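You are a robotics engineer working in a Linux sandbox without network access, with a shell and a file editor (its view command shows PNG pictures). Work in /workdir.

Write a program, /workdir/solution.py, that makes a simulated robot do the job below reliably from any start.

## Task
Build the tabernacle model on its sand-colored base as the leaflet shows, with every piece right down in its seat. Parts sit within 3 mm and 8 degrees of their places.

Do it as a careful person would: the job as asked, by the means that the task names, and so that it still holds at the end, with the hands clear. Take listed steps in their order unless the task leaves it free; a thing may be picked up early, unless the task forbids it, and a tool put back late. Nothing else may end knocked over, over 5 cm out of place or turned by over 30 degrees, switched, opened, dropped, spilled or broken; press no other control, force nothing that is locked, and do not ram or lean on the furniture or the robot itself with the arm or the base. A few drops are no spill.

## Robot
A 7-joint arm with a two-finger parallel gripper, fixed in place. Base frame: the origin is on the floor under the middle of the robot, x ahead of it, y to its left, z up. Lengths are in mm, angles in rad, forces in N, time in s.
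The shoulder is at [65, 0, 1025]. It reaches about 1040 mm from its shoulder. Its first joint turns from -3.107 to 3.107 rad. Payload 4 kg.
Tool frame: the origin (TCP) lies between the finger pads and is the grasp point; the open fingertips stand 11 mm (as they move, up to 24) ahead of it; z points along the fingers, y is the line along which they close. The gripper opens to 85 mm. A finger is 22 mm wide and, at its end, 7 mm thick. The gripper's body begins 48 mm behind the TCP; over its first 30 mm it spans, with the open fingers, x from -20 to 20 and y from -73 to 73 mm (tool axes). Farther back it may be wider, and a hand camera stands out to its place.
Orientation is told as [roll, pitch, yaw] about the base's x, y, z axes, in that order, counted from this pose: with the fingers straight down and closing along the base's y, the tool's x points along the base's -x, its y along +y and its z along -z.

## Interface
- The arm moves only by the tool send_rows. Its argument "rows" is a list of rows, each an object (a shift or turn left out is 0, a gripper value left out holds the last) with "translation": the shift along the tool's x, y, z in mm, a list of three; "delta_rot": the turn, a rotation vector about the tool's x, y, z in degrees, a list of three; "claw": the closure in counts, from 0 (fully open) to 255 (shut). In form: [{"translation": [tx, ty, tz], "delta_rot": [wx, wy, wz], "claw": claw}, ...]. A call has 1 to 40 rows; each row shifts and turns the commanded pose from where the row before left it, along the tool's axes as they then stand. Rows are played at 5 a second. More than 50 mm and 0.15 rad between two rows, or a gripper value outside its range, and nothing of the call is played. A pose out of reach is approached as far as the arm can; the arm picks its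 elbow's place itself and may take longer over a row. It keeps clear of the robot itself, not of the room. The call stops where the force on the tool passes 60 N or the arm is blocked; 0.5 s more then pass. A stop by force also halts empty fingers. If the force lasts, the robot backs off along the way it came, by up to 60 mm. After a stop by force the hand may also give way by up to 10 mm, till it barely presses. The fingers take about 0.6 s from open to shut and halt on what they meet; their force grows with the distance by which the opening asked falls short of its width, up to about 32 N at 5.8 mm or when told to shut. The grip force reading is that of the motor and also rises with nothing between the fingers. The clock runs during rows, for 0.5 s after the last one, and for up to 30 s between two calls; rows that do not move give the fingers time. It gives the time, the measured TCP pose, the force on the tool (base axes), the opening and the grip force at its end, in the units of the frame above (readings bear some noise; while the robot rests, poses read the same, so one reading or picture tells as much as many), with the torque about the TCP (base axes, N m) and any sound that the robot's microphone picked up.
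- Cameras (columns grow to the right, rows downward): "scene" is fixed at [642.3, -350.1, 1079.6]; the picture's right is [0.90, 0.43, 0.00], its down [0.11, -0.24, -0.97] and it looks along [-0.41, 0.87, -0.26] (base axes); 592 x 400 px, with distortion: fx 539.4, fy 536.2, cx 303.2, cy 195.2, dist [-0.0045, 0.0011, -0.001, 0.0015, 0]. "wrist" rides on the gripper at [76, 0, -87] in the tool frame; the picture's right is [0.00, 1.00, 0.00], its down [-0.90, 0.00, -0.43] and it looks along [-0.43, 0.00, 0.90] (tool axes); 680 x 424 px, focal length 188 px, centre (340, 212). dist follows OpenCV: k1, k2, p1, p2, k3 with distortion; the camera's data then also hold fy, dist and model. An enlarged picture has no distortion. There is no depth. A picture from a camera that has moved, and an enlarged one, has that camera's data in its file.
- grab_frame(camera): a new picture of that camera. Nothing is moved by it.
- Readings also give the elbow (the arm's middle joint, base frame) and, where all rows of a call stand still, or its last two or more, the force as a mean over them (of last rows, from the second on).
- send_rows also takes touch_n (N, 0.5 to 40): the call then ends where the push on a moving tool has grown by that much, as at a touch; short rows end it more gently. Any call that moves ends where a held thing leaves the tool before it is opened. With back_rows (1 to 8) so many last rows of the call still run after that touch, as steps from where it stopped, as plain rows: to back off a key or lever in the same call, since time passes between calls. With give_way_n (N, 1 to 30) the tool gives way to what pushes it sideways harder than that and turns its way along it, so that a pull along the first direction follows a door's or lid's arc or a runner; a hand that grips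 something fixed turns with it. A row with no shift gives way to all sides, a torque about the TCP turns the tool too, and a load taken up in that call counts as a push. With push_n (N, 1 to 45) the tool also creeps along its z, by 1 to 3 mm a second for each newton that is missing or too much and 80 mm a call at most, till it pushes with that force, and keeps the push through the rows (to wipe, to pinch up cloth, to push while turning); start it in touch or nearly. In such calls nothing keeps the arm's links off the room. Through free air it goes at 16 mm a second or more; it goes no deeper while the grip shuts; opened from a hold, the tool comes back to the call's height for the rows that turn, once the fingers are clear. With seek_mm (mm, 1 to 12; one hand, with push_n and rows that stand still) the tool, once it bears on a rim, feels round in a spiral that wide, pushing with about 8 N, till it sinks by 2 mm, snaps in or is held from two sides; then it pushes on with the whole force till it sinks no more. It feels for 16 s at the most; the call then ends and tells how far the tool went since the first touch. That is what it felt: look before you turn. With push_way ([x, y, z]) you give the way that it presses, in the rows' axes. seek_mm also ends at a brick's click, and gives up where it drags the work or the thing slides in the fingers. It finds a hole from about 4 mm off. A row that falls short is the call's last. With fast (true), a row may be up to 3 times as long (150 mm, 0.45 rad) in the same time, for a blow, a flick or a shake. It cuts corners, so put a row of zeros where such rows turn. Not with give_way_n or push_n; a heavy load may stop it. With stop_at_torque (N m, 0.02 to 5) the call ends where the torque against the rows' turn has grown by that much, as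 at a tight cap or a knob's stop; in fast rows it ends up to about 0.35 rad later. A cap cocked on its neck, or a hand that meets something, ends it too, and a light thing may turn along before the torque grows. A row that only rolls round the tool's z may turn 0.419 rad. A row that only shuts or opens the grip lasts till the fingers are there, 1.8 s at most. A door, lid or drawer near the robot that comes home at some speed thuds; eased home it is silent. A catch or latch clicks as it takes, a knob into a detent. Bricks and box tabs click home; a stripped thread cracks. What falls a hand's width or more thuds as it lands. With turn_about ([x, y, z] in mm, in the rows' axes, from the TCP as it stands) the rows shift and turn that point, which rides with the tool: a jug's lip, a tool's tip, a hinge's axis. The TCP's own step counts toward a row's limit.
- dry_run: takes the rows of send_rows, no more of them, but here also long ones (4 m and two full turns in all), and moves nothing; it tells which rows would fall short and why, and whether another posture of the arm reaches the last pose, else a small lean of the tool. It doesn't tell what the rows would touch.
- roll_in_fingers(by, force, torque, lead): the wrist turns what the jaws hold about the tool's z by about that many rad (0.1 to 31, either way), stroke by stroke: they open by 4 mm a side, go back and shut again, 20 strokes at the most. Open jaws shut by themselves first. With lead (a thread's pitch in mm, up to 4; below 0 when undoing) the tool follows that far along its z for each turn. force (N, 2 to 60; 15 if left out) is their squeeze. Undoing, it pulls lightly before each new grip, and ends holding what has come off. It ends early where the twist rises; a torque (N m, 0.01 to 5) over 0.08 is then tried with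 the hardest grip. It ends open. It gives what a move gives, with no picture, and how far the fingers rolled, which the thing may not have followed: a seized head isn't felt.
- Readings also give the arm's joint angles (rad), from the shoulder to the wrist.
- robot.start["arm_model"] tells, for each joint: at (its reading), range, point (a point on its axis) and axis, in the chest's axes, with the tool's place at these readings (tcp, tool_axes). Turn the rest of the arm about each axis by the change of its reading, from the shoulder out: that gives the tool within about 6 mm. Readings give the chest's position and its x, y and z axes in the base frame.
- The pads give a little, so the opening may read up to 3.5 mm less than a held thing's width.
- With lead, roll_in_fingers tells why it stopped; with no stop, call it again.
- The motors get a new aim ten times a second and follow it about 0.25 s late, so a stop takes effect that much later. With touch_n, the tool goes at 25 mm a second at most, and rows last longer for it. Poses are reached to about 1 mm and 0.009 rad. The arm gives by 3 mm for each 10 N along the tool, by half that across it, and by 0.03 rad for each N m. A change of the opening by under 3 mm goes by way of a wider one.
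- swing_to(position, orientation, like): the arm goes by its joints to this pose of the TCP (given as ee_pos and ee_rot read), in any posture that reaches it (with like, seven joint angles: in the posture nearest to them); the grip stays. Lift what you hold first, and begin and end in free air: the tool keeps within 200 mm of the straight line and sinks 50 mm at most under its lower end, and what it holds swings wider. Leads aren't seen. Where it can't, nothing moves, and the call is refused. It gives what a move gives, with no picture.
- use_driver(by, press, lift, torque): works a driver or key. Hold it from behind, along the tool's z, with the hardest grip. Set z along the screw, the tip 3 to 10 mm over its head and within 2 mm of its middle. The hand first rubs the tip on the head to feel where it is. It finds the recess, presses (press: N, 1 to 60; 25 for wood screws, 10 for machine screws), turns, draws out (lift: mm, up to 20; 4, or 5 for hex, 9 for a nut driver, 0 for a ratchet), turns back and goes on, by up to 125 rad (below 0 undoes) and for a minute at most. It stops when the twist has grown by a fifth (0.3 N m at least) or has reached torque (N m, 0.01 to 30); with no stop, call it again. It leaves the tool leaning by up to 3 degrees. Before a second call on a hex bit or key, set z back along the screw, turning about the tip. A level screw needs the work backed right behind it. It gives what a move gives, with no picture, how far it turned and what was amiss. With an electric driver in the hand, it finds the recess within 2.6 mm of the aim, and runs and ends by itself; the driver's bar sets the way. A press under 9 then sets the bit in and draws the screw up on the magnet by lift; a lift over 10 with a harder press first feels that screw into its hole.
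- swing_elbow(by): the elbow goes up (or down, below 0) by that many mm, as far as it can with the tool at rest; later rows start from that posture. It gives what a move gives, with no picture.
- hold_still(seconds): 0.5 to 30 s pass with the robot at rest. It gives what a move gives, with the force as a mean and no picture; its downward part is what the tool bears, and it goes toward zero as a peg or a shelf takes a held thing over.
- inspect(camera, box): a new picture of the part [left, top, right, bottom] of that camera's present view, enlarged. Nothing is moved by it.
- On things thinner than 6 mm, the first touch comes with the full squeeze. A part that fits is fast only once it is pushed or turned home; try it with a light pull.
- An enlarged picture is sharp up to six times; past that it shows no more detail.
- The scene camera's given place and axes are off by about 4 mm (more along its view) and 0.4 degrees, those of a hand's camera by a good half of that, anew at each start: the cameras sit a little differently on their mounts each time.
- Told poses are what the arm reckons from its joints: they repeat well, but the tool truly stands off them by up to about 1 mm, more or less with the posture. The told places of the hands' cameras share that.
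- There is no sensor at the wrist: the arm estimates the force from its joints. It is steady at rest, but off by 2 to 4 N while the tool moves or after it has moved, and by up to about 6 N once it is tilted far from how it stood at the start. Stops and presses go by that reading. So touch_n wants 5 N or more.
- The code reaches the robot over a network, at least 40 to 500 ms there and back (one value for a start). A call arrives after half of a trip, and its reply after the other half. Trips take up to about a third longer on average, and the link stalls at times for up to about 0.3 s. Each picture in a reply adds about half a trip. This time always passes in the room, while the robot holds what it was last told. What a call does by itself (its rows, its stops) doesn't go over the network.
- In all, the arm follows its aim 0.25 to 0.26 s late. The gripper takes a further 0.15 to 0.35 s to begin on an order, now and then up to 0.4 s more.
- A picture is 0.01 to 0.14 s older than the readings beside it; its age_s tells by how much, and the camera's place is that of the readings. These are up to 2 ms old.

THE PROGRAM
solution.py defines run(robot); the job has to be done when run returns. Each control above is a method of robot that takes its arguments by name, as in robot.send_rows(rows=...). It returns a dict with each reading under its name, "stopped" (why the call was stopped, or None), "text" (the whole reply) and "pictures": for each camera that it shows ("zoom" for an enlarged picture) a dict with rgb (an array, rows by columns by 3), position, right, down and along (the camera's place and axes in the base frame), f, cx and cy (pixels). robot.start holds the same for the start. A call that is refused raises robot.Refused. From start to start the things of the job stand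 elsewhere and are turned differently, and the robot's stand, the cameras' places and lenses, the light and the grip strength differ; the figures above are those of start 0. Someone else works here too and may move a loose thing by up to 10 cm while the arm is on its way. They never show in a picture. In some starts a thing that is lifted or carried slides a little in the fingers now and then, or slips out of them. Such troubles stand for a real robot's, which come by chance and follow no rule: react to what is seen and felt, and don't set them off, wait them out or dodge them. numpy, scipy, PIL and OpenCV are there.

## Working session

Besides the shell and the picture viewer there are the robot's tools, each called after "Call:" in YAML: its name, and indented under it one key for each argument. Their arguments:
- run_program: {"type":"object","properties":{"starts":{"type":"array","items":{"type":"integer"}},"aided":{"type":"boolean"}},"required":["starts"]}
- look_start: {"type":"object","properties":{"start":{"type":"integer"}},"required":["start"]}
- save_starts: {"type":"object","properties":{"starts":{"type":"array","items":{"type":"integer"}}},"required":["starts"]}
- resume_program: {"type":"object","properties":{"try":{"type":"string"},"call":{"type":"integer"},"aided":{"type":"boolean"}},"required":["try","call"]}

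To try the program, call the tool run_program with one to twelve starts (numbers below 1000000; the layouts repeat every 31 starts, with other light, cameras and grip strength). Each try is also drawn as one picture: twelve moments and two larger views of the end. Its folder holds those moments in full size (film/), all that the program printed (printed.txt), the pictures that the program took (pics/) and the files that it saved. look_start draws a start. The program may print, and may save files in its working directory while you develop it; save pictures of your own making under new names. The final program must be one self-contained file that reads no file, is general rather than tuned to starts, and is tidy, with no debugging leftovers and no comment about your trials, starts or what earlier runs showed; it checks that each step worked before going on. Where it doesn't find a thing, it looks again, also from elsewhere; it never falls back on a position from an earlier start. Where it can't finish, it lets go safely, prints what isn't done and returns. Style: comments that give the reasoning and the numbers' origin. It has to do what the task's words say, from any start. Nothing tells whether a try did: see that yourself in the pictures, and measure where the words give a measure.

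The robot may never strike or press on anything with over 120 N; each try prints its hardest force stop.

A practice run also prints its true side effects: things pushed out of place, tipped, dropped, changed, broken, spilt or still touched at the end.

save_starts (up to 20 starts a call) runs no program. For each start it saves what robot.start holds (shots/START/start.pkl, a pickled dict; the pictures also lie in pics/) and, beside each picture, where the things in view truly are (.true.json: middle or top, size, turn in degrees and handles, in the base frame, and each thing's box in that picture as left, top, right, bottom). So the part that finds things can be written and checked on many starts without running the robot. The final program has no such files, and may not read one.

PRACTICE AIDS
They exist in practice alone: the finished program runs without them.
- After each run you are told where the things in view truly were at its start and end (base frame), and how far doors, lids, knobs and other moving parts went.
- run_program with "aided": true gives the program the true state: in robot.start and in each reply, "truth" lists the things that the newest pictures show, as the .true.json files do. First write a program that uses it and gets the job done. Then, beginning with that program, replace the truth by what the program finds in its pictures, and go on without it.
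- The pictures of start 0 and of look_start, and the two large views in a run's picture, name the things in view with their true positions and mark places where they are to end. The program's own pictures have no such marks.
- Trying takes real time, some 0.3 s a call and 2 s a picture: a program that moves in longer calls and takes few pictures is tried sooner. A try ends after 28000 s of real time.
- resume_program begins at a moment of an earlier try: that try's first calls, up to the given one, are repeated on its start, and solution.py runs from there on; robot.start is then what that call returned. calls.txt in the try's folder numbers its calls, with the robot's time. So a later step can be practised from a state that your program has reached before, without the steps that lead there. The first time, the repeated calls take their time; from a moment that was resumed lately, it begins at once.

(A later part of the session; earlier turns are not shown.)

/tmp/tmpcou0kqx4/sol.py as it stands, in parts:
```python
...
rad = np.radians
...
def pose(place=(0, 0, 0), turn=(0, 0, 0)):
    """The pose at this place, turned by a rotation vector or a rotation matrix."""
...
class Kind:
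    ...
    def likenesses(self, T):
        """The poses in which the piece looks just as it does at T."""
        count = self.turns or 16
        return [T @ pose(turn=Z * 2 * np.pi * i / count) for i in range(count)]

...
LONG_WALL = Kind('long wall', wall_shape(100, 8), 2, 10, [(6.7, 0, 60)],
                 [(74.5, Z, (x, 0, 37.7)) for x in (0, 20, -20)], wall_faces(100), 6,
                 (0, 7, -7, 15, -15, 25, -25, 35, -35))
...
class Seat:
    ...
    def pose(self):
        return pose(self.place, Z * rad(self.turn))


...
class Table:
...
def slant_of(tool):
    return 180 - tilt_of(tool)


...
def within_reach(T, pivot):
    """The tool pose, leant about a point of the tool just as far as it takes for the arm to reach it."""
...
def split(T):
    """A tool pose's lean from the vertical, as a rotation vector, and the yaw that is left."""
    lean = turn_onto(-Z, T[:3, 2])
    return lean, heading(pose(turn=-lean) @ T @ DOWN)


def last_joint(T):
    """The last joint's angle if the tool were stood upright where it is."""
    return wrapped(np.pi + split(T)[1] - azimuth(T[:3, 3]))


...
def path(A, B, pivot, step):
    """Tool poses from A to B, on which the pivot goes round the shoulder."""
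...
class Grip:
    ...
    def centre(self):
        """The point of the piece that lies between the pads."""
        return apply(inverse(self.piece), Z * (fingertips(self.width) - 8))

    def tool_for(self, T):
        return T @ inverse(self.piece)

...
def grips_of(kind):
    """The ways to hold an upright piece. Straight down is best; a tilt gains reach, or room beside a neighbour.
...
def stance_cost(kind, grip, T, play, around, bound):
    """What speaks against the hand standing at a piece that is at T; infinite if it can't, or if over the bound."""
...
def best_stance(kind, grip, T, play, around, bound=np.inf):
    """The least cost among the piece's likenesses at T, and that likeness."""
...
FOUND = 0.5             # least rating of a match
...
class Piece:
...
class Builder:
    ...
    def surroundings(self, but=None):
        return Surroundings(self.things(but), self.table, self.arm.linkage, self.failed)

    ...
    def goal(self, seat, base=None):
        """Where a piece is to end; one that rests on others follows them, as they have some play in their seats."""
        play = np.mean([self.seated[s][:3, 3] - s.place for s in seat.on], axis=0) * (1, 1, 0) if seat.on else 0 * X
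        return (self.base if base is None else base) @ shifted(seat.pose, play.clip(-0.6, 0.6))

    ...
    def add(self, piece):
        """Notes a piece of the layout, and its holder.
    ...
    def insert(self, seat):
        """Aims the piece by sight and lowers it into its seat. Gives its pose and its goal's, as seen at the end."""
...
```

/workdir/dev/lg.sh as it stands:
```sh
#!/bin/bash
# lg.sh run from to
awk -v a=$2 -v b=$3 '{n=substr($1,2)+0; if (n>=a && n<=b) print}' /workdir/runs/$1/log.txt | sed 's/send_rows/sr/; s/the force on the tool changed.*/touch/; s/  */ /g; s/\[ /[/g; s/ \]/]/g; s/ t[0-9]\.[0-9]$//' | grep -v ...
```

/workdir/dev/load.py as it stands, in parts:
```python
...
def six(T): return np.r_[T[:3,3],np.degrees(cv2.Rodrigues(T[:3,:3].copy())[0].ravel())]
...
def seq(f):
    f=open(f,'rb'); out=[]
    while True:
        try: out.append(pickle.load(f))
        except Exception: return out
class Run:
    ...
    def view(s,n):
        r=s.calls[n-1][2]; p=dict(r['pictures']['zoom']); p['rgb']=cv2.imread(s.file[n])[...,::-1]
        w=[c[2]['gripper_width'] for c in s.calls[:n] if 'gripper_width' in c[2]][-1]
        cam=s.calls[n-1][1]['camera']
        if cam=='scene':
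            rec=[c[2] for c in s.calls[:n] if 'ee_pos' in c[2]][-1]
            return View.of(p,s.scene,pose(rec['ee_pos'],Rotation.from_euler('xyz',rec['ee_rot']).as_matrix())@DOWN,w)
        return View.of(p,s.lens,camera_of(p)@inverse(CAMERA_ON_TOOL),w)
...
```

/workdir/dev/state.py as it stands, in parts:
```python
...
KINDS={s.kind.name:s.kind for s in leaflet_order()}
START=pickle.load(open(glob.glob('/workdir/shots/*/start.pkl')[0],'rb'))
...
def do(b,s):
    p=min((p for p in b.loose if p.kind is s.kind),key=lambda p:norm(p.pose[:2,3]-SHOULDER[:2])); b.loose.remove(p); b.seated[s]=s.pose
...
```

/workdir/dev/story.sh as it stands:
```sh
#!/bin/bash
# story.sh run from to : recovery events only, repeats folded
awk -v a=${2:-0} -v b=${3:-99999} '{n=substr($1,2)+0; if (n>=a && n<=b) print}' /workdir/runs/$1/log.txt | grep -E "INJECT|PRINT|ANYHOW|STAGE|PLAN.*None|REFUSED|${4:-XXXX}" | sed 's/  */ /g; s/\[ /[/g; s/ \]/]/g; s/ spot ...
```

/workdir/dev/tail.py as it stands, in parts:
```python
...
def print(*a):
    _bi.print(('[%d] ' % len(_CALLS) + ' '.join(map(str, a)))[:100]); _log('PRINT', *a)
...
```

```bash
cd /workdir/dev; ./story.sh 019_start4 425 620 "TRUE st\|PLAN"; echo; ./lg.sh 019_start18 42 125 "base \|held\|ROUTE" | cut -c1-135 | tail -62
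```

```text
[428] INJECT laver basin 4 25
[448] ANYHOW laver basin 0.77 mid [422.03 -193.42 749.6] up [-0.77 0. 0.6]
[448] PLAN laver basin None t0.0
[448] STAGE slants 30 20 up [0.77 0. 0.6] [0. 0. 1.] centre [-0. 0. 21.7] to [587.03 -487.42 738.6]
[465] PRINT laver basin: it isn't where it was
[482] ANYHOW laver basin 0.25 mid [564.12 -515.43 823.9] up [-1. -0. -0.]
[489] ANYHOW laver basin 0.25 mid [559.24 -612.18 827.1] up [-0. -0. -1.]
[609] PRINT laver basin: it isn't in sight

[77] sr 2 {} [387.5, 377.2, 814.2] F [1.5, 0.2, -1.9] w 46.4 q357 [0.2, 0.2, 0.5] 
[78] sr 13 {'touch_n': 7} [388.7, 376.8, 767.4] F [1.4, 0.6, -1.2] w 46.4 q357 [0.2, 0.2, 0.5] 
[79] sr 3 {} [388.8, 376.9, 767.7] F [2.3, 1.0, -2.5] w 34.0 q357 [0.2, 0.2, 0.5] 
[79] TRUE ark chest [389. 355. 754.] -92.0 tilt 76
[80] sr 4 {'touch_n': 20} [388.7, 376.7, 781.5] F [0.3, 0.7, -2.5] w 34.0 q357 [0.2, 0.2, 0.5] 
[80] TRUE ark chest [389. 355. 768.] -92.0 tilt 76
[81] sr 40 {} [176.2, 499.3, 787.4] F [0.9, 1.8, 2.0] w 34.0 q357 [0.8, -0.5, -0.9] 
[81] TRUE ark chest [188. 512. 769.] 46.0 tilt 178
[82] sr 1 {} [176.2, 499.3, 787.4] F [0.9, 1.7, 1.7] w 34.0 q357 [0.8, -0.5, -0.9] 
[85] sr 2 {} [175.4, 500.0, 787.2] F [-1.1, 1.4, 3.3] w 34.0 q357 [0.9, -0.5, -0.9] 
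[86] sr 11 {'touch_n': 7} [176.2, 499.6, 773.7] F [-1.0, 0.4, 6.9] w 34.0 q357 [0.8, -0.5, -0.9] 
[86] TRUE ark chest [189. 513. 756.] 45.0 tilt 179
[87] sr 3 {} [176.2, 499.5, 773.7] F [-0.2, 1.1, 2.6] w 40.7 q357 [0.8, -0.5, -0.9] 
[88] sr 10 {} [176.9, 499.2, 825.8] F [-0.7, 1.6, 3.3] w 40.7 q357 [0.9, -0.5, -0.9] 
[88] misfit [196.45 -8.5 0.] [-195.75 -16.6 -8.5]
[88] PLAN ark chest cost 0.2 w22 tilt 0 slide 0 lean 0.0/0.0 t0.0 rt296 [189.47 512.74 739.54]
[89] sr 3 {} [176.7, 499.7, 877.6] F [-0.2, 1.8, 2.3] w 40.7 q357 [1.0, -0.4, -0.8] 
[90] sr 13 {} [180.7, 477.3, 1030.7] F [-0.5, -0.1, 0.0] w 85.3 q357 [1.6, 2.3, -2.4] 
[90] REFUSED swing_to it found no way there; nothing moved
[90] PRINT ark chest: swing_to was refused: it found no way there; nothing moved
[91] sr 3 {} [180.5, 477.4, 1030.6] F [-0.6, -0.1, -0.1] w 85.3 q357 [1.6, 2.3, -2.4] 
[92] sr 4 {} [180.6, 477.4, 1030.6] F [-0.7, -0.1, -0.5] w 85.3 q357 [1.6, 2.3, -2.4] 
[93] sr 9 {} [385.8, 524.5, 1049.2] F [0.5, -0.9, 0.6] w 85.3 q357 [1.4, 2.1, -2.8] 
[93] REFUSED swing_to it found no way there; nothing moved
[93] PRINT ark chest: swing_to was refused: it found no way there; nothing moved
[94] sr 3 {} [385.7, 524.5, 1049.2] F [0.6, -0.5, 0.1] w 85.3 q357 [1.4, 2.1, -2.8] 
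[95] sr 4 {} [385.7, 524.5, 1049.2] F [0.6, -0.2, 0.2] w 85.3 q357 [1.4, 2.1, -2.8] 
[96] sr 4 {} [385.7, 524.5, 1049.3] F [0.5, 0.0, 0.1] w 85.3 q357 [1.4, 2.1, -2.8] 
[97] swing_to 0 {'position': [385.79141614963726, 524.7922655912823, 1049.5581020468085], 'orientation': [0.0, 0.0, -2.126370234235143]
[98] sr 4 {} [385.7, 524.7, 1049.6] F [0.2, -0.3, 0.3] w 85.3 q357 [-0.0, 0.0, -0.0] 
[99] misfit [196.47 -8.5 0.] [-195.8 -16.27 -8.5]
[99] PLAN ark chest cost 0.4 w22 tilt 0 slide 0 lean 0.0/0.0 t0.0 rt325 [189.47 512.74 739.54]
[100] sr 22 {} [189.9, 512.3, 838.7] F [0.1, -0.6, -0.5] w 34.4 q357 [0.3, -0.3, -1.9] 
[101] match ark chest 0.82 [188.56 512.05 739.21 0.08 0.07 135.52] moved [-0.91 -0.69]
[102] sr 2 {} [188.0, 511.2, 830.2] F [-0.1, -0.4, -0.1] w 34.4 q357 [0.3, -0.3, -1.9] 
[103] sr 13 {'touch_n': 7} [188.9, 512.7, 783.4] F [-0.6, 0.1, -0.2] w 34.4 q357 [0.3, -0.3, -1.9] 
[104] sr 3 {} [188.9, 512.8, 783.7] F [-0.8, 0.5, 1.2] w 22.1 q357 [0.3, -0.3, -1.9] 
[105] sr 4 {'touch_n': 20} [188.6, 513.1, 798.2] F [-0.7, -0.9, -1.1] w 22.1 q357 [0.3, -0.3, -1.9] 
[105] TRUE ark chest [190. 514. 770.] 45.0 tilt 179
[106] sr 26 {} [333.8, 645.9, 815.9] F [-0.3, 0.3, -0.3] w 22.1 q357 [-0.0, 0.0, -0.5] 
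[106] TRUE ark chest [334. 647. 788.] 128.0 tilt 179
[109] sr 2 {} [333.1, 646.7, 815.7] F [-0.1, -0.7, 0.2] w 22.1 q357 [-0.0, 0.0, -0.5] 
[110] sr 5 {'touch_n': 7} [333.4, 647.3, 807.2] F [-0.4, 0.1, -0.3] w 22.1 q357 [-0.0, 0.0, -0.5] 
[110] TRUE ark chest [334. 648. 779.] 128.0 tilt 179
[113] sr 4 {} [333.3, 645.9, 803.5] F [-0.2, -0.7, -0.2] w 22.1 q357 [-0.0, 0.0, -0.5] 
[113] TRUE ark chest [334. 647. 776.] 128.0 tilt 179
[114] sr 11 {'touch_n': 7} [333.1, 647.0, 791.5] F [-0.1, -1.4, 4.2] w 22.1 q357 [-0.0, 0.0, -0.5] 
[114] TRUE ark chest [334. 648. 764.] 128.0 tilt 179
[116] misfit [0.14 -0.58 0.22] [-0.09 -0.12 -0.58]
[117] sr 3 {} [333.1, 646.9, 791.5] F [0.1, -0.6, 0.0] w 28.8 q357 [-0.0, 0.0, -0.5] 
[118] sr 10 {} [333.4, 647.8, 843.6] F [0.5, -0.1, 0.6] w 28.8 q357 [-0.0, 0.0, -0.5] 
[119] misfit [0.42 -0.11 0.22] [0.21 0.34 -0.11]
[119] CHECK ark chest True 0.74 274
[119] misfit [197.53 -32.19 0.17] [-129.22 -149.38 -32.19]
[119] PLAN ark cover cost 1.7 w8 tilt 20 slide -0 lean 0.0/0.0 t0.2 rt380 [324.11 449.95 739.85]
[120] sr 25 {} [329.6, 446.8, 839.2] F [0.4, -0.4, -1.3] w 19.9 q357 [-0.7, 0.2, 1.7] 
[121] match ark cover 0.88 [325.13 450.51 739.65 0.09 -0.09 -20.87] moved [1.02 0.55]
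[122] sr 2 {} [330.7, 448.3, 831.9] F [0.0, -2.0, -0.1] w 19.9 q357 [-0.7, 0.2, 1.7] 
[123] sr 13 {'touch_n': 7} [330.4, 448.5, 783.9] F [1.1, -1.4, -1.0] w 19.9 q357 [-0.7, 0.3, 1.7] 
[124] sr 3 {} [330.8, 449.1, 784.3] F [0.5, -1.0, 0.2] w 8.0 q357 [-0.7, 0.3, 1.7] 
[125] sr 4 {'touch_n': 20} [330.6, 448.4, 798.1] F [0.4, -0.7, 0.4] w 8.0 q357 [-0.7, 0.3, 1.7] 
[125] TRUE winged ark cover [325. 452. 769.] 70.0 tilt 1
```

```bash
cd /workdir/dev && ./lg.sh 019_start4 448 466 "base " | cut -c1-140 | tail -24; cat > /tmp/t.py <<'E'
import sys; sys.path.insert(0,'/workdir/dev')
from load import *
r=Run('019_start4')
O=[o for o in seq(r.dir+'/over.seq') if o[1]=='route' and 380<o[0]<460]
ims=[cv2.imdecode(o[2],1)[...,::-1] for o in O[-2:]]
ims=[cv2.resize(i,(424,424)) for i in ims]
n=[i for i in sorted(r.file) if i>432][:4]
ims.append(cv2.resize(np.vstack([np.hstack([r.view(i).rgb for i in row]) for row in (n[:2],n[2:])]),(680,424)).astype(np.uint8))
n=[i for i in sorted(r.file) if i>433][:5]; print(n,[r.calls[i-1][1]['box'] for i in n])
n=n[1:]
ims[-1]=cv2.resize(np.vstack([np.hstack([r.view(i).rgb for i in row]) for row in (n[:2],n[2:])]),(680,424)).astype(np.uint8)
cv2.imwrite('/tmp/m.png',np.hstack(ims)[...,::-1])
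E
python3 /tmp/t.py
```

```text
[448] PLAN laver basin None
[448] PLAN laver basin cost 10.3 w30 tilt 20 slide -0 lean 0.0/0.0 t8.6 rt1337 [421.6 -202.07 742.38]
[448] STAGE slants 30 20 up [0.77 0. 0.64] [0. 0. 1.] centre [-0. 0. 21.78] to [587.03 -487.42 738.66]
[449] sr 16 {} [389.5, -185.3, 1034.4] F [-0.1, 1.0, -0.5] w 85.2 q357 [0.5, -0.1, 0.1] 
[450] sr 24 {} [423.2, -175.8, 824.6] F [0.4, 0.3, 2.2] w 41.6 q357 [0.3, 0.8, 0.9] 
[451] match laver basin 0.95 [419.74 -201.45 742.11 -43.48 -36.38 -92.99] moved [-1.85 0.62]
[452] sr 2 {} [427.3, -177.3, 817.0] F [-0.6, 1.9, 2.2] w 41.6 q357 [0.2, 0.7, 1.0] 
[453] sr 13 {'touch_n': 7} [424.6, -177.7, 770.5] F [1.0, 2.0, 1.4] w 41.6 q357 [0.2, 0.7, 0.9] 
[454] sr 3 {} [424.6, -177.7, 770.6] F [1.0, 1.8, 1.3] w 30.0 q357 [0.2, 0.7, 0.9] 
[455] sr 4 {'touch_n': 20} [424.2, -177.5, 784.8] F [-0.1, 1.6, 1.1] w 30.0 q357 [0.2, 0.7, 0.9] 
[455] ROUTE 49 h [26 19 15 29 28 22 15 15 15 14 14 14 14] end 14
[456] sr 40 {} [622.5, -409.0, 792.9] F [0.4, 5.1, 5.3] w 29.6 q357 [0.3, -0.2, 0.2] 
[457] sr 13 {} [587.2, -481.4, 792.3] F [4.9, 5.4, 4.9] w 29.6 q357 [0.2, -0.3, 0.1] 
[459] held laver basin 0.84 156 dfoot [-0.13 0.06 0.64] drot [-0.01 -1.45 -0.] nv 2
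[460] sr 3 {} [581.7, -481.9, 792.4] F [4.1, 5.5, 4.8] w 29.6 q357 [0.2, -0.3, 0.1] 
[461] sr 13 {'touch_n': 7} [581.0, -481.5, 792.3] F [1.9, 4.4, 2.0] w 29.6 q357 [0.2, -0.3, 0.1] stopped in row 5: touch
[462] sr 3 {} [581.8, -480.6, 791.3] F [1.3, 4.5, 4.0] w 37.2 q357 [0.2, -0.3, 0.1] 
[463] sr 10 {} [581.4, -482.5, 846.9] F [-0.6, 1.8, -1.2] w 37.6 q357 [0.2, -0.3, 0.1] 
[463] misfit [431.11 -28.5 0.] [428.92 43.33 -28.5]
[463] PLAN laver basin cost 0.2 w30 tilt 0 slide 0 lean 0.0/0.0 t0.1 rt1409 [587.03 -487.42 738.66]
[464] sr 10 {} [587.2, -488.7, 835.6] F [-3.1, 3.2, 9.2] w 43.2 q357 [0.1, -0.1, -0.0] 
[465] match laver basin 0.46 [577.91 -479.05 738.7 0.08 -0.03 135.54] moved [-9.12 8.38]
[465] PRINT laver basin: it isn't where it was
[466] sr 3 {} [588.1, -487.2, 835.7] F [0.1, 3.0, 0.9] w 50.1 q357 [0.1, -0.1, -0.0] 
[436, 438, 439, 440, 441] [[226, 71, 456, 214], [0, 0, 340, 212], [340, 0, 680, 212], [0, 212, 340, 424], [340, 212, 680, 424]]
```

View /tmp/m.png

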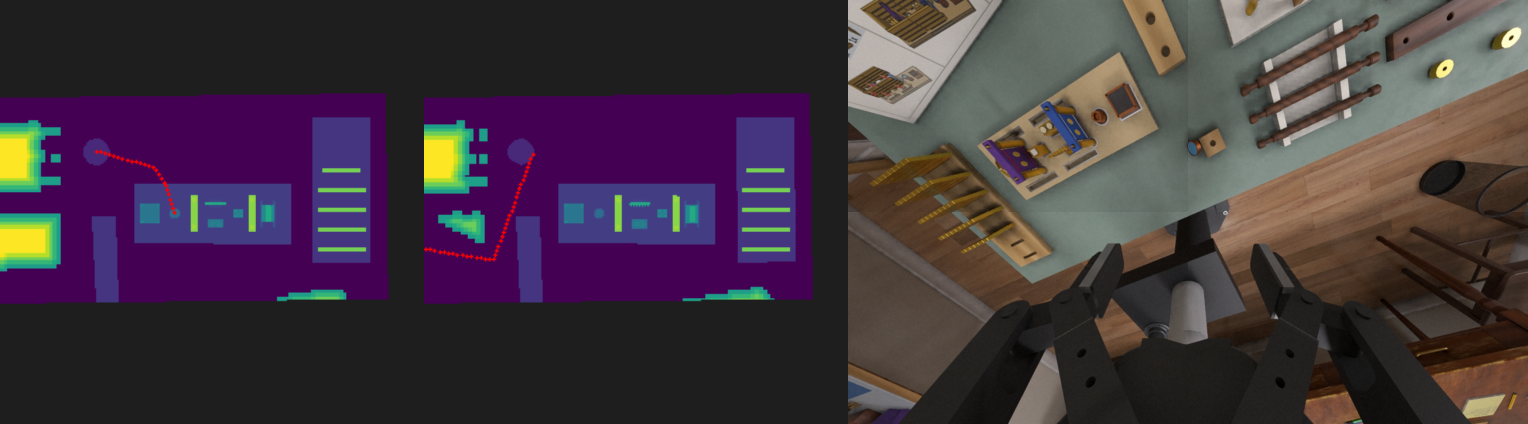

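```bash
cd /workdir/dev && ./story.sh 019_start46 220 1030 "TRUE bread\|CHECK bread" | awk '/0\.[0-4][0-9] mid/{c++; if (c>6) next} {print}' | cut -c1-140; grep -E "^\[(2[2-9][0-9]|3[0-9][0-9])\].*TRUE bread" ../runs/019_start46/log.txt | cut -c1-80;  echo; ./story.sh 019_start37 400 470;  grep -E "^\[4[0-9][0-9]\].*TRUE long" ../runs/019_start37/log.txt | cut -c1-80
```

```text
[220] INJECT bread table 16 27
[240] ANYHOW bread table 0.60 mid [480.7 412.55 769.9] up [0. 0. -1.]
[240] PLAN bread table None t0.0
[240] STAGE slants 45 45 up [0. 0. -1.] [-1. -0. 0.] centre [-6.36 0. 6.7] to [344.8 398.45 754.9]
[254] PLAN bread table None t0.0
[254] STAGE slants 45 45 up [-1. -0. 0.] [0. 0. 1.] centre [-6.36 0. 25.2] to [357.7 385.55 739.4]
[314] PRINT bread table: it won't go down into its seat
[328] PRINT bread table: it isn't where it was
[344] ANYHOW bread table 0.79 mid [355.9 390.11 757.6] up [-0. 0. -1.]
[344] PLAN bread table None t0.0
[344] STAGE slants 45 45 up [-0. 0. -1.] [1. 0. 0.] centre [6.36 0. 6.7] to [371.81 371.21 754.9]
[433] ANYHOW pillar 0.32 mid [540.66 633.92 788.5] up [-0.98 -0. -0.2]
[440] ANYHOW pillar 0.34 mid [539.22 649.55 789.2] up [0. 0. 1.]
[447] ANYHOW pillar 0.26 mid [537.8 657.02 819.3] up [-1. -0. -0.]
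[754] ANYHOW door screen 0.70 mid [138.11 521.55 774.4] up [-0. 0. 1.]
[802] PRINT laver foot: the arm didn't arrive (stopped in row 19: the held thing left the tool; the commanded pose is now the measured one)
[818] ANYHOW laver foot 0.75 mid [513.73 291.05 753.9] up [0. -0. 1.]
[871] ANYHOW short wall 0.19 mid [531.39 685.01 821.4] up [0.04 -0.16 -0.9]
[878] ANYHOW short wall 0.04 mid [562.88 654.27 830.9] up [0.76 -0.46 -0.4]
[885] ANYHOW short wall 0.21 mid [537.05 650.2 828.6] up [-0.44 0.24 -0.8]
[1021] PRINT short wall: it isn't in sight

[405] INJECT long wall 24 38
[430] ANYHOW long wall 0.86 mid [143.34 579.1 777.6] up [0. -0. 1.]
[450] PLAN long wall None t0.8
[450] PLAN long wall None t10.2
[450] PLAN long wall None t0.4
[450] PRINT long wall: there is no way to grip it
[457] PRINT long wall: there is no way to grip it
[464] PRINT long wall: there is no way to grip it
[464] PRINT GAVE UP long wall
[404]   TRUE long wall [200. 777. 784.] -39.0 tilt 3
[405]   TRUE long wall [199. 776. 797.] -39.0 tilt 3
[406]   TRUE long wall [144. 580. 778.] -152.0 tilt 0
[436]   TRUE long wall [145. 580. 792.] -153.0 tilt 0
[437]   TRUE long wall [264. 589. 811.] -49.0 tilt 1
[440]   TRUE long wall [272. 597. 811.] -49.0 tilt 0
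[441]   TRUE long wall [272. 597. 802.] -48.0 tilt 0
[444]   TRUE long wall [274. 597. 799.] -49.0 tilt 0
[445]   TRUE long wall [274. 598. 786.] -49.0 tilt 0
```

```bash
cd /workdir/dev && cat ov.py; grep -E "ANYHOW" ../runs/019_start46/log.txt | sed 's/  */ /g' | awk '{print $1,$3,$4,$5}' | tr '\n' ';' | cut -c1-1800
```

```text
import sys,pickle,cv2,numpy as np,glob,re
# usage: ov.py run call-range|regex [nc] [size]
run=glob.glob('/workdir/runs/'+sys.argv[1]+'*')[0]
f=open(glob.glob(run+'/over.*')[0],'rb'); O=[]
while True:
    try: o=pickle.load(f); O+=o if isinstance(o,list) else [o]
    except Exception: break
sel=sys.argv[2]
if re.fullmatch(r'[\d,\-]+',sel):
    rs=[[int(x) for x in r.split('-')] for r in sel.split(',')]
    O=[o for o in O if any(r[0]<=o[0]<=r[-1] for r in rs)]
else: O=[o for o in O if re.search(sel,o[1])]
nc=int(sys.argv[3]) if len(sys.argv)>3 else 3; S=int(sys.argv[4]) if len(sys.argv)>4 else 400
ims=[cv2.imdecode(o[2],1) for o in O][:40]
ims=[cv2.resize(i,None,fx=S/max(i.shape[:2]),fy=S/max(i.shape[:2]),interpolation=cv2.INTER_AREA) for i in ims]
h=max(i.shape[0] for i in ims); w=max(i.shape[1] for i in ims)
W=np.zeros((h*((len(ims)+nc-1)//nc),w*nc,3),np.uint8)
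for j,i in enumerate(ims): W[j//nc*h:j//nc*h+i.shape[0],j%nc*w:j%nc*w+i.shape[1]]=i
cv2.imwrite('/tmp/m.png',W); print(len(ims),W.shape)
[127] ark cover 0.83;[173] lampstand 0.66 mid;[240] bread table 0.60;[344] bread table 0.79;[433] pillar 0.32 mid;[440] pillar 0.34 mid;[447] pillar 0.26 mid;[461] pillar 0.30 mid;[468] pillar 0.35 mid;[475] pillar 0.77 mid;[512] pillar 0.32 mid;[519] pillar 0.76 mid;[553] pillar 0.48 mid;[560] pillar 0.37 mid;[567] pillar 0.46 mid;[581] pillar 0.41 mid;[588] pillar 0.48 mid;[595] pillar 0.34 mid;[609] pillar 0.44 mid;[616] pillar 0.40 mid;[623] pillar 0.76 mid;[656] pillar 0.21 mid;[663] pillar 0.14 mid;[670] pillar 0.34 mid;[684] pillar 0.27 mid;[691] pillar 0.47 mid;[698] pillar 0.79 mid;[754] door screen 0.70;[818] laver foot 0.75;[871] short wall 0.19;[878] short wall 0.04;[885] short wall 0.21;[897] short wall -0.03;[904] short wall -0.02;[911] short wall -0.02;[925] short wall 0.46;[932] short wall 0.01;[939] short wall 0.01;[953] short wall 0.00;[960] short wall 0.11;[967] short wall 0.13;[981] short wall 0.01;[988] short wall 0.14;[995] short wall 0.18;[1007] short wall 0.05;[1014] short wall 0.16;[1021] short wall 0.14;[1039] short wall 0.20;[1046] short wall 0.33;[1053] short wall 0.16;[1065] short wall -0.03;[1072] short wall -0.03;[1079] short wall -0.03;[1093] short wall 0.46;[1100] short wall 0.04;[1107] short wall 0.04;[1121] short wall -0.03;[1128] short wall -0.03;[1135] short wall 0.15;[1149] short wall 0.00;[1156] short wall 0.11;[1163] short wall 0.18;[1175] short wall 0.01;[1182] short wall 0.14;[1189] short wall 0.69;[1220] short wall 0.49;[1227] short wall 0.61;[1243] short wall 0.54;[1275] short wall 0.63;[1305] short wall 0.49;[1312] short wall 0.61;[1383] short wall 0.70;
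```

```bash
cd /workdir/dev && ./lg.sh 019_start46 14 75 " sr \|base " | cut -c1-110 | grep -E "screen|veil|FOUND|PLAN" | head -40; cat t_plan.py; cat > /tmp/t.py <<'E'
import sys; sys.path.insert(0,'/workdir/dev')
from state import *
r=Run('019_start37'); print([l for l in r.log.split('\n') if 'PLAN long' in l][:4])
E
python3 /tmp/t.py
```

```text
[19] match veil 0.73 [109.49 490.98 745.67 -0.63 0.11 135.49] moved [8.17 6.27]
[19] FOUND veil [109.49 490.98 745.67] 135.5
[20] match door screen 0.61 [139.16 520.7 745.73 -0.38 -0.15 135.11] moved [27.76 -8.76]
[22] FOUND ark cover [371.97 408.75 739.8] 137.4
[23] FOUND bread table [361.11 335.32 739.72] 163.3
[26] FOUND ark chest [240.2 388.11 739.7] 92.9
[27] FOUND laver foot [607.39 244.53 739.84] -10.7
[28] FOUND incense altar [519.59 147.07 739.77] 48.2
[54] FOUND laver basin [503.59 206.45 743.98] -4.1
[55] FOUND bronze altar [490.18 288.36 739.81] 35.9
[56] FOUND lampstand [360.5 278.03 739.82] 139.3
[64] match door screen 0.33 [125.32 513.09 745.92 -0.14 0.01 100.94] moved [14.9 -15.87]
from load import *
names={'ark chest':CHEST,'winged ark cover':COVER,'incense altar':INCENSE,'bronze altar':BRONZE,'pillar':PILLAR,'veil':VEIL,'door screen':SCREEN,'short wall':SHORT_WALL,'long wall':LONG_WALL}
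for s in eval(sys.argv[1]):
    tr=[]
    for f in glob.glob(f'/workdir/shots/{s}/pics/*.true.json'):
        j=json.load(open(f)); j=j if isinstance(j,list) else j['things']
        tr+=[t for t in j if not any(t['centre']==u['centre'] for u in tr)]
    b=[t for t in tr if t['name']=='tabernacle base'][0]; B=pose((*b['centre'][:2],758),Z*rad(b['yaw']))
    loose=[(names[t['name']],pose((*t['centre'][:2],t['foot_top_z'][0]),Z*rad(t['yaw']+90*(t['name'] in('ark chest','winged ark cover'))))) for t in tr if t['name'] in names]
    placed=[]; out=[]; t0=time.time()
    for seat in leaflet_order():
        c=sorted([p for p in loose if p[0] is seat.kind],key=lambda p:norm(p[1][:2,3]-SHOULDER[:2]))
        p=c[0] if c else (seat.kind,B@pose((0,-150,-18+seat.kind.rest)))
        loose=[q for q in loose if q is not p]
        ar=Surroundings([(BASE,B)]+[(k.laid_out,T) for k,T in loose]+placed,740,np.zeros((0,3)))
        pl=plan_transfer(seat.kind,p[1],B@seat.pose,ar)
        if pl is None: out.append(seat.kind.name+' NONE')
        else:
            g=pl.grip; tl=inverse(g.piece); tilt=round(np.degrees(np.arccos(np.clip(-tl[2,2],-1,1)))*np.sign(tl[2,0]))
            le=[np.degrees(norm(turn_between(g.tool_for(T),within_reach(g.tool_for(T),g.pivot)))) for T in (pl.start,pl.goal)]
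            if pl.cost>2.5 or tilt: out.append(f"{seat.kind.name[:6]} c{pl.cost:.1f} w{g.width} t{tilt} s{apply(tl,Z*(fingertips(g.width)-8))[0]:.0f} l{le[0]:.1f}/{le[1]:.1f}")
        placed.append((seat.kind.seated,B@seat.pose))
    print(s,'%.0fs'%(time.time()-t0),' | '.join(out),flush=True)
['[358] PLAN long wall cost 2.4 w6.7 tilt 10 slide -7 lean 0.0/0.0 t0.1 rt1201 [151.34 712.05 746.13]', '[378] PLAN long wall cost 1.6 w6.7 tilt 20 slide 0 lean 0.0/0.0 t0.1 rt1296 [176.92 745.36 746.09]', '[399] PLAN long wall cost 8.5 w6.7 tilt 20 slide 15 lean 3.2/0.0 t0.7 rt1393 [202.5  778.67 746.05]', '[430] PLAN long wall cost 1.6 w6.7 tilt 0 slide -7 lean 0.0/0.0 t0.1 rt1500 [143.27 579.15 739.89]']
```

```bash
cd /workdir/dev && python3 ov.py 019_start46 "match (door|veil)" 5 300
```

```text
5 (300, 1500, 3)
```

View /tmp/m.png

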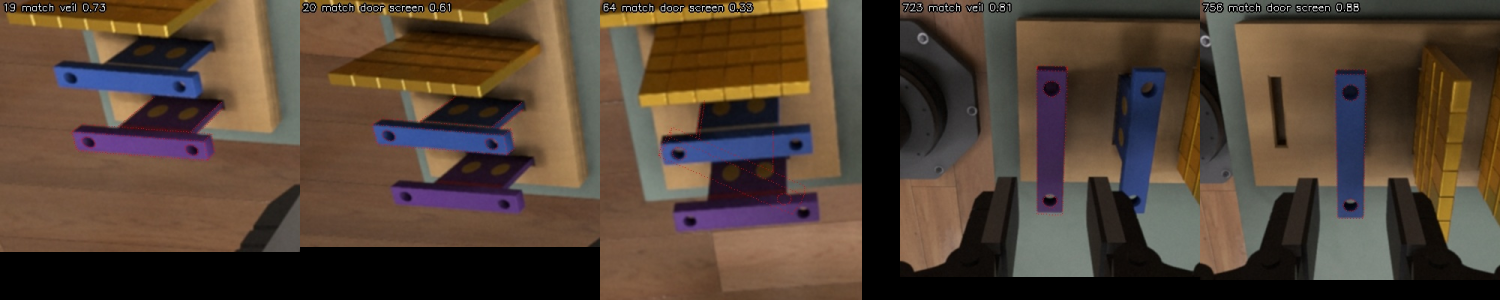

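```bash
cd /workdir/dev && grep "PLAN long" ../runs/018_start6/log.txt | cut -c1-130 | grep "746\." | tail -3; cat > /tmp/t.py <<'E'
import sys; sys.path.insert(0,'/workdir/dev')
from state import *
name='019_start37'
r=Run(name)
class R: start=START
b=Builder(R()); b.base=r.base
for m in re.finditer(r'\[(\d+)\] FOUND (.*?) \[(.*?)\] (\S+)',r.log.split('PLAN')[0]):
    k=KINDS[m.group(2)]; b.add(Piece(k,pose([float(x) for x in m.group(3).split()],Z*rad(float(m.group(4)))),k.laid_out))
b.table=Table(b.table_z,np.array([[1,0,-2000.]]),np.zeros((0,3)))
for s in b.seats[:18]: do(b,s)
p=b.loose[0]; a=b.surroundings(but=p); g=b.goal(b.seats[-1]); print(six(p.pose),six(g))
for grip in grips_of(LONG_WALL):
    row=[]
    for T in LONG_WALL.likenesses(p.pose):
        w=grip.tool_for(T); t=within_reach(w,grip.pivot); row.append((np.degrees(np.arccos(min(1,t[:3,2]@w[:3,2]))),last_joint(t),stance_cost(LONG_WALL,grip,T,6,a,np.inf)))
    if min(x[0] for x in row)<7.5: print(round(grip.centre[0]),round(slant_of(grip.tool_for(p.pose))),np.array(row).ravel(),best_stance(LONG_WALL,grip,g,3.5,a)[0])
E
python3 /tmp/t.py | head -50
```

```text
[924] PLAN long wall cost 1.6 w6.7 tilt 20 slide 0 lean 0.0/0.0 t0.1 rt3450 [173.87 746.86 746.04]
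[945] PLAN long wall cost 5.4 w6.7 tilt 38 slide -15 lean 0.3/0.0 t0.4 rt3513 [199.2  780.36 746.05]
[1003] PLAN long wall cost 16.8 w6.7 tilt 45 slide 0 lean 5.0/0.0 t0.2 rt3700 [224.53 813.86 746.06]
[228.07 812.   746.23   0.     0.   -37.52] [341.54 520.39 748.35   0.     0.   -48.58]
0 30 [ 7.27  1.11   inf 28.25 -1.95   inf] 0.2810579557455953
0 38 [ 5.71  1.11 16.79 31.73 -1.91   inf] 0.4413273895694393
0 45 [ 4.71  1.11 11.8  34.85 -1.88   inf] 1.2470543526131503
7 30 [ 6.96  1.11   inf 28.69 -1.95   inf] 0.2875778601550134
0 30 [28.25  1.2    inf  7.27 -2.04   inf] 0.5233524624688226
7 38 [ 5.45  1.11 15.48 32.14 -1.91   inf] 0.8787908619852556
-7 38 [ 5.99  1.1  18.15 31.31 -1.91   inf] 0.4180932294191587
15 30 [ 6.62  1.12   inf 29.17 -1.95   inf] 1.6920626836872112
7 45 [ 4.49  1.12 10.68 35.21 -1.87   inf] 2.9920676031492333
-7 45 [ 4.95  1.1  12.98 34.47 -1.88   inf] 0.6309139786882417
15 38 [ 5.16  1.12 14.05 32.59 -1.91   inf] 2.7425978289728716
-15 38 [ 6.31  1.09   inf 30.82 -1.91   inf] 0.37959396790041067
25 30 [ 6.21  1.13   inf 29.76 -1.95   inf] 1.9015046499885686
15 45 [ 4.25  1.12  9.48 35.62 -1.87   inf] 3.7136734464691434
-15 45 [ 5.24  1.09 14.41 34.02 -1.88   inf] 0.5681841858101746
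35 30 [ 5.82  1.14 17.34 30.33 -1.95   inf] 4.315384608513828
25 38 [ 4.83  1.13 12.37 33.13 -1.91   inf] 3.3105570374836044
-25 38 [ 6.74  1.08   inf 30.18 -1.91   inf] 0.3273445725754623
-7 30 [28.69  1.2    inf  6.96 -2.03   inf] 0.5035649257875129
25 45 [ 3.97  1.14  8.09 36.11 -1.87   inf] inf
-25 45 [ 5.61  1.08 16.29 33.43 -1.88   inf] 0.526075442571732
35 38 [ 4.52  1.14 10.8  33.65 -1.91   inf] 5.459460734748006
-35 38 [ 7.18  1.07   inf 29.52 -1.92   inf] 2.559544616905972
0 45 [34.85  1.27   inf  4.71 -2.03 12.35] 1.1305866324203975
-15 30 [29.17  1.2    inf  6.62 -2.02   inf] 1.7835906278311877
35 45 [ 3.72  1.15  6.82 36.59 -1.87   inf] inf
-35 45 [ 6.02  1.07   inf 32.82 -1.88   inf] 2.2492626928207224
-25 30 [29.76  1.2    inf  6.21 -2.01   inf] 1.97348852794486
-35 30 [30.33  1.2    inf  5.82 -2.   17.82] 4.585540502040825
7 45 [34.47  1.27   inf  4.95 -2.04 13.54] 0.5669093040337004
-7 45 [35.21  1.27   inf  4.49 -2.03 11.21] 2.8233360051947645
15 45 [34.02  1.26   inf  5.24 -2.05 14.98] 0.5643636139489677
-15 45 [35.62  1.27   inf  4.25 -2.02  9.98] 7.5798405491860485
25 45 [33.43  1.26   inf  5.61 -2.06 16.9 ] 0.5977932739907904
-25 45 [36.11  1.27   inf  3.97 -2.01  8.56] inf
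35 45 [32.82  1.26   inf  6.02 -2.07   inf] 2.396820837399352
-35 45 [36.59  1.27   inf  3.72 -1.99  7.27] inf
```

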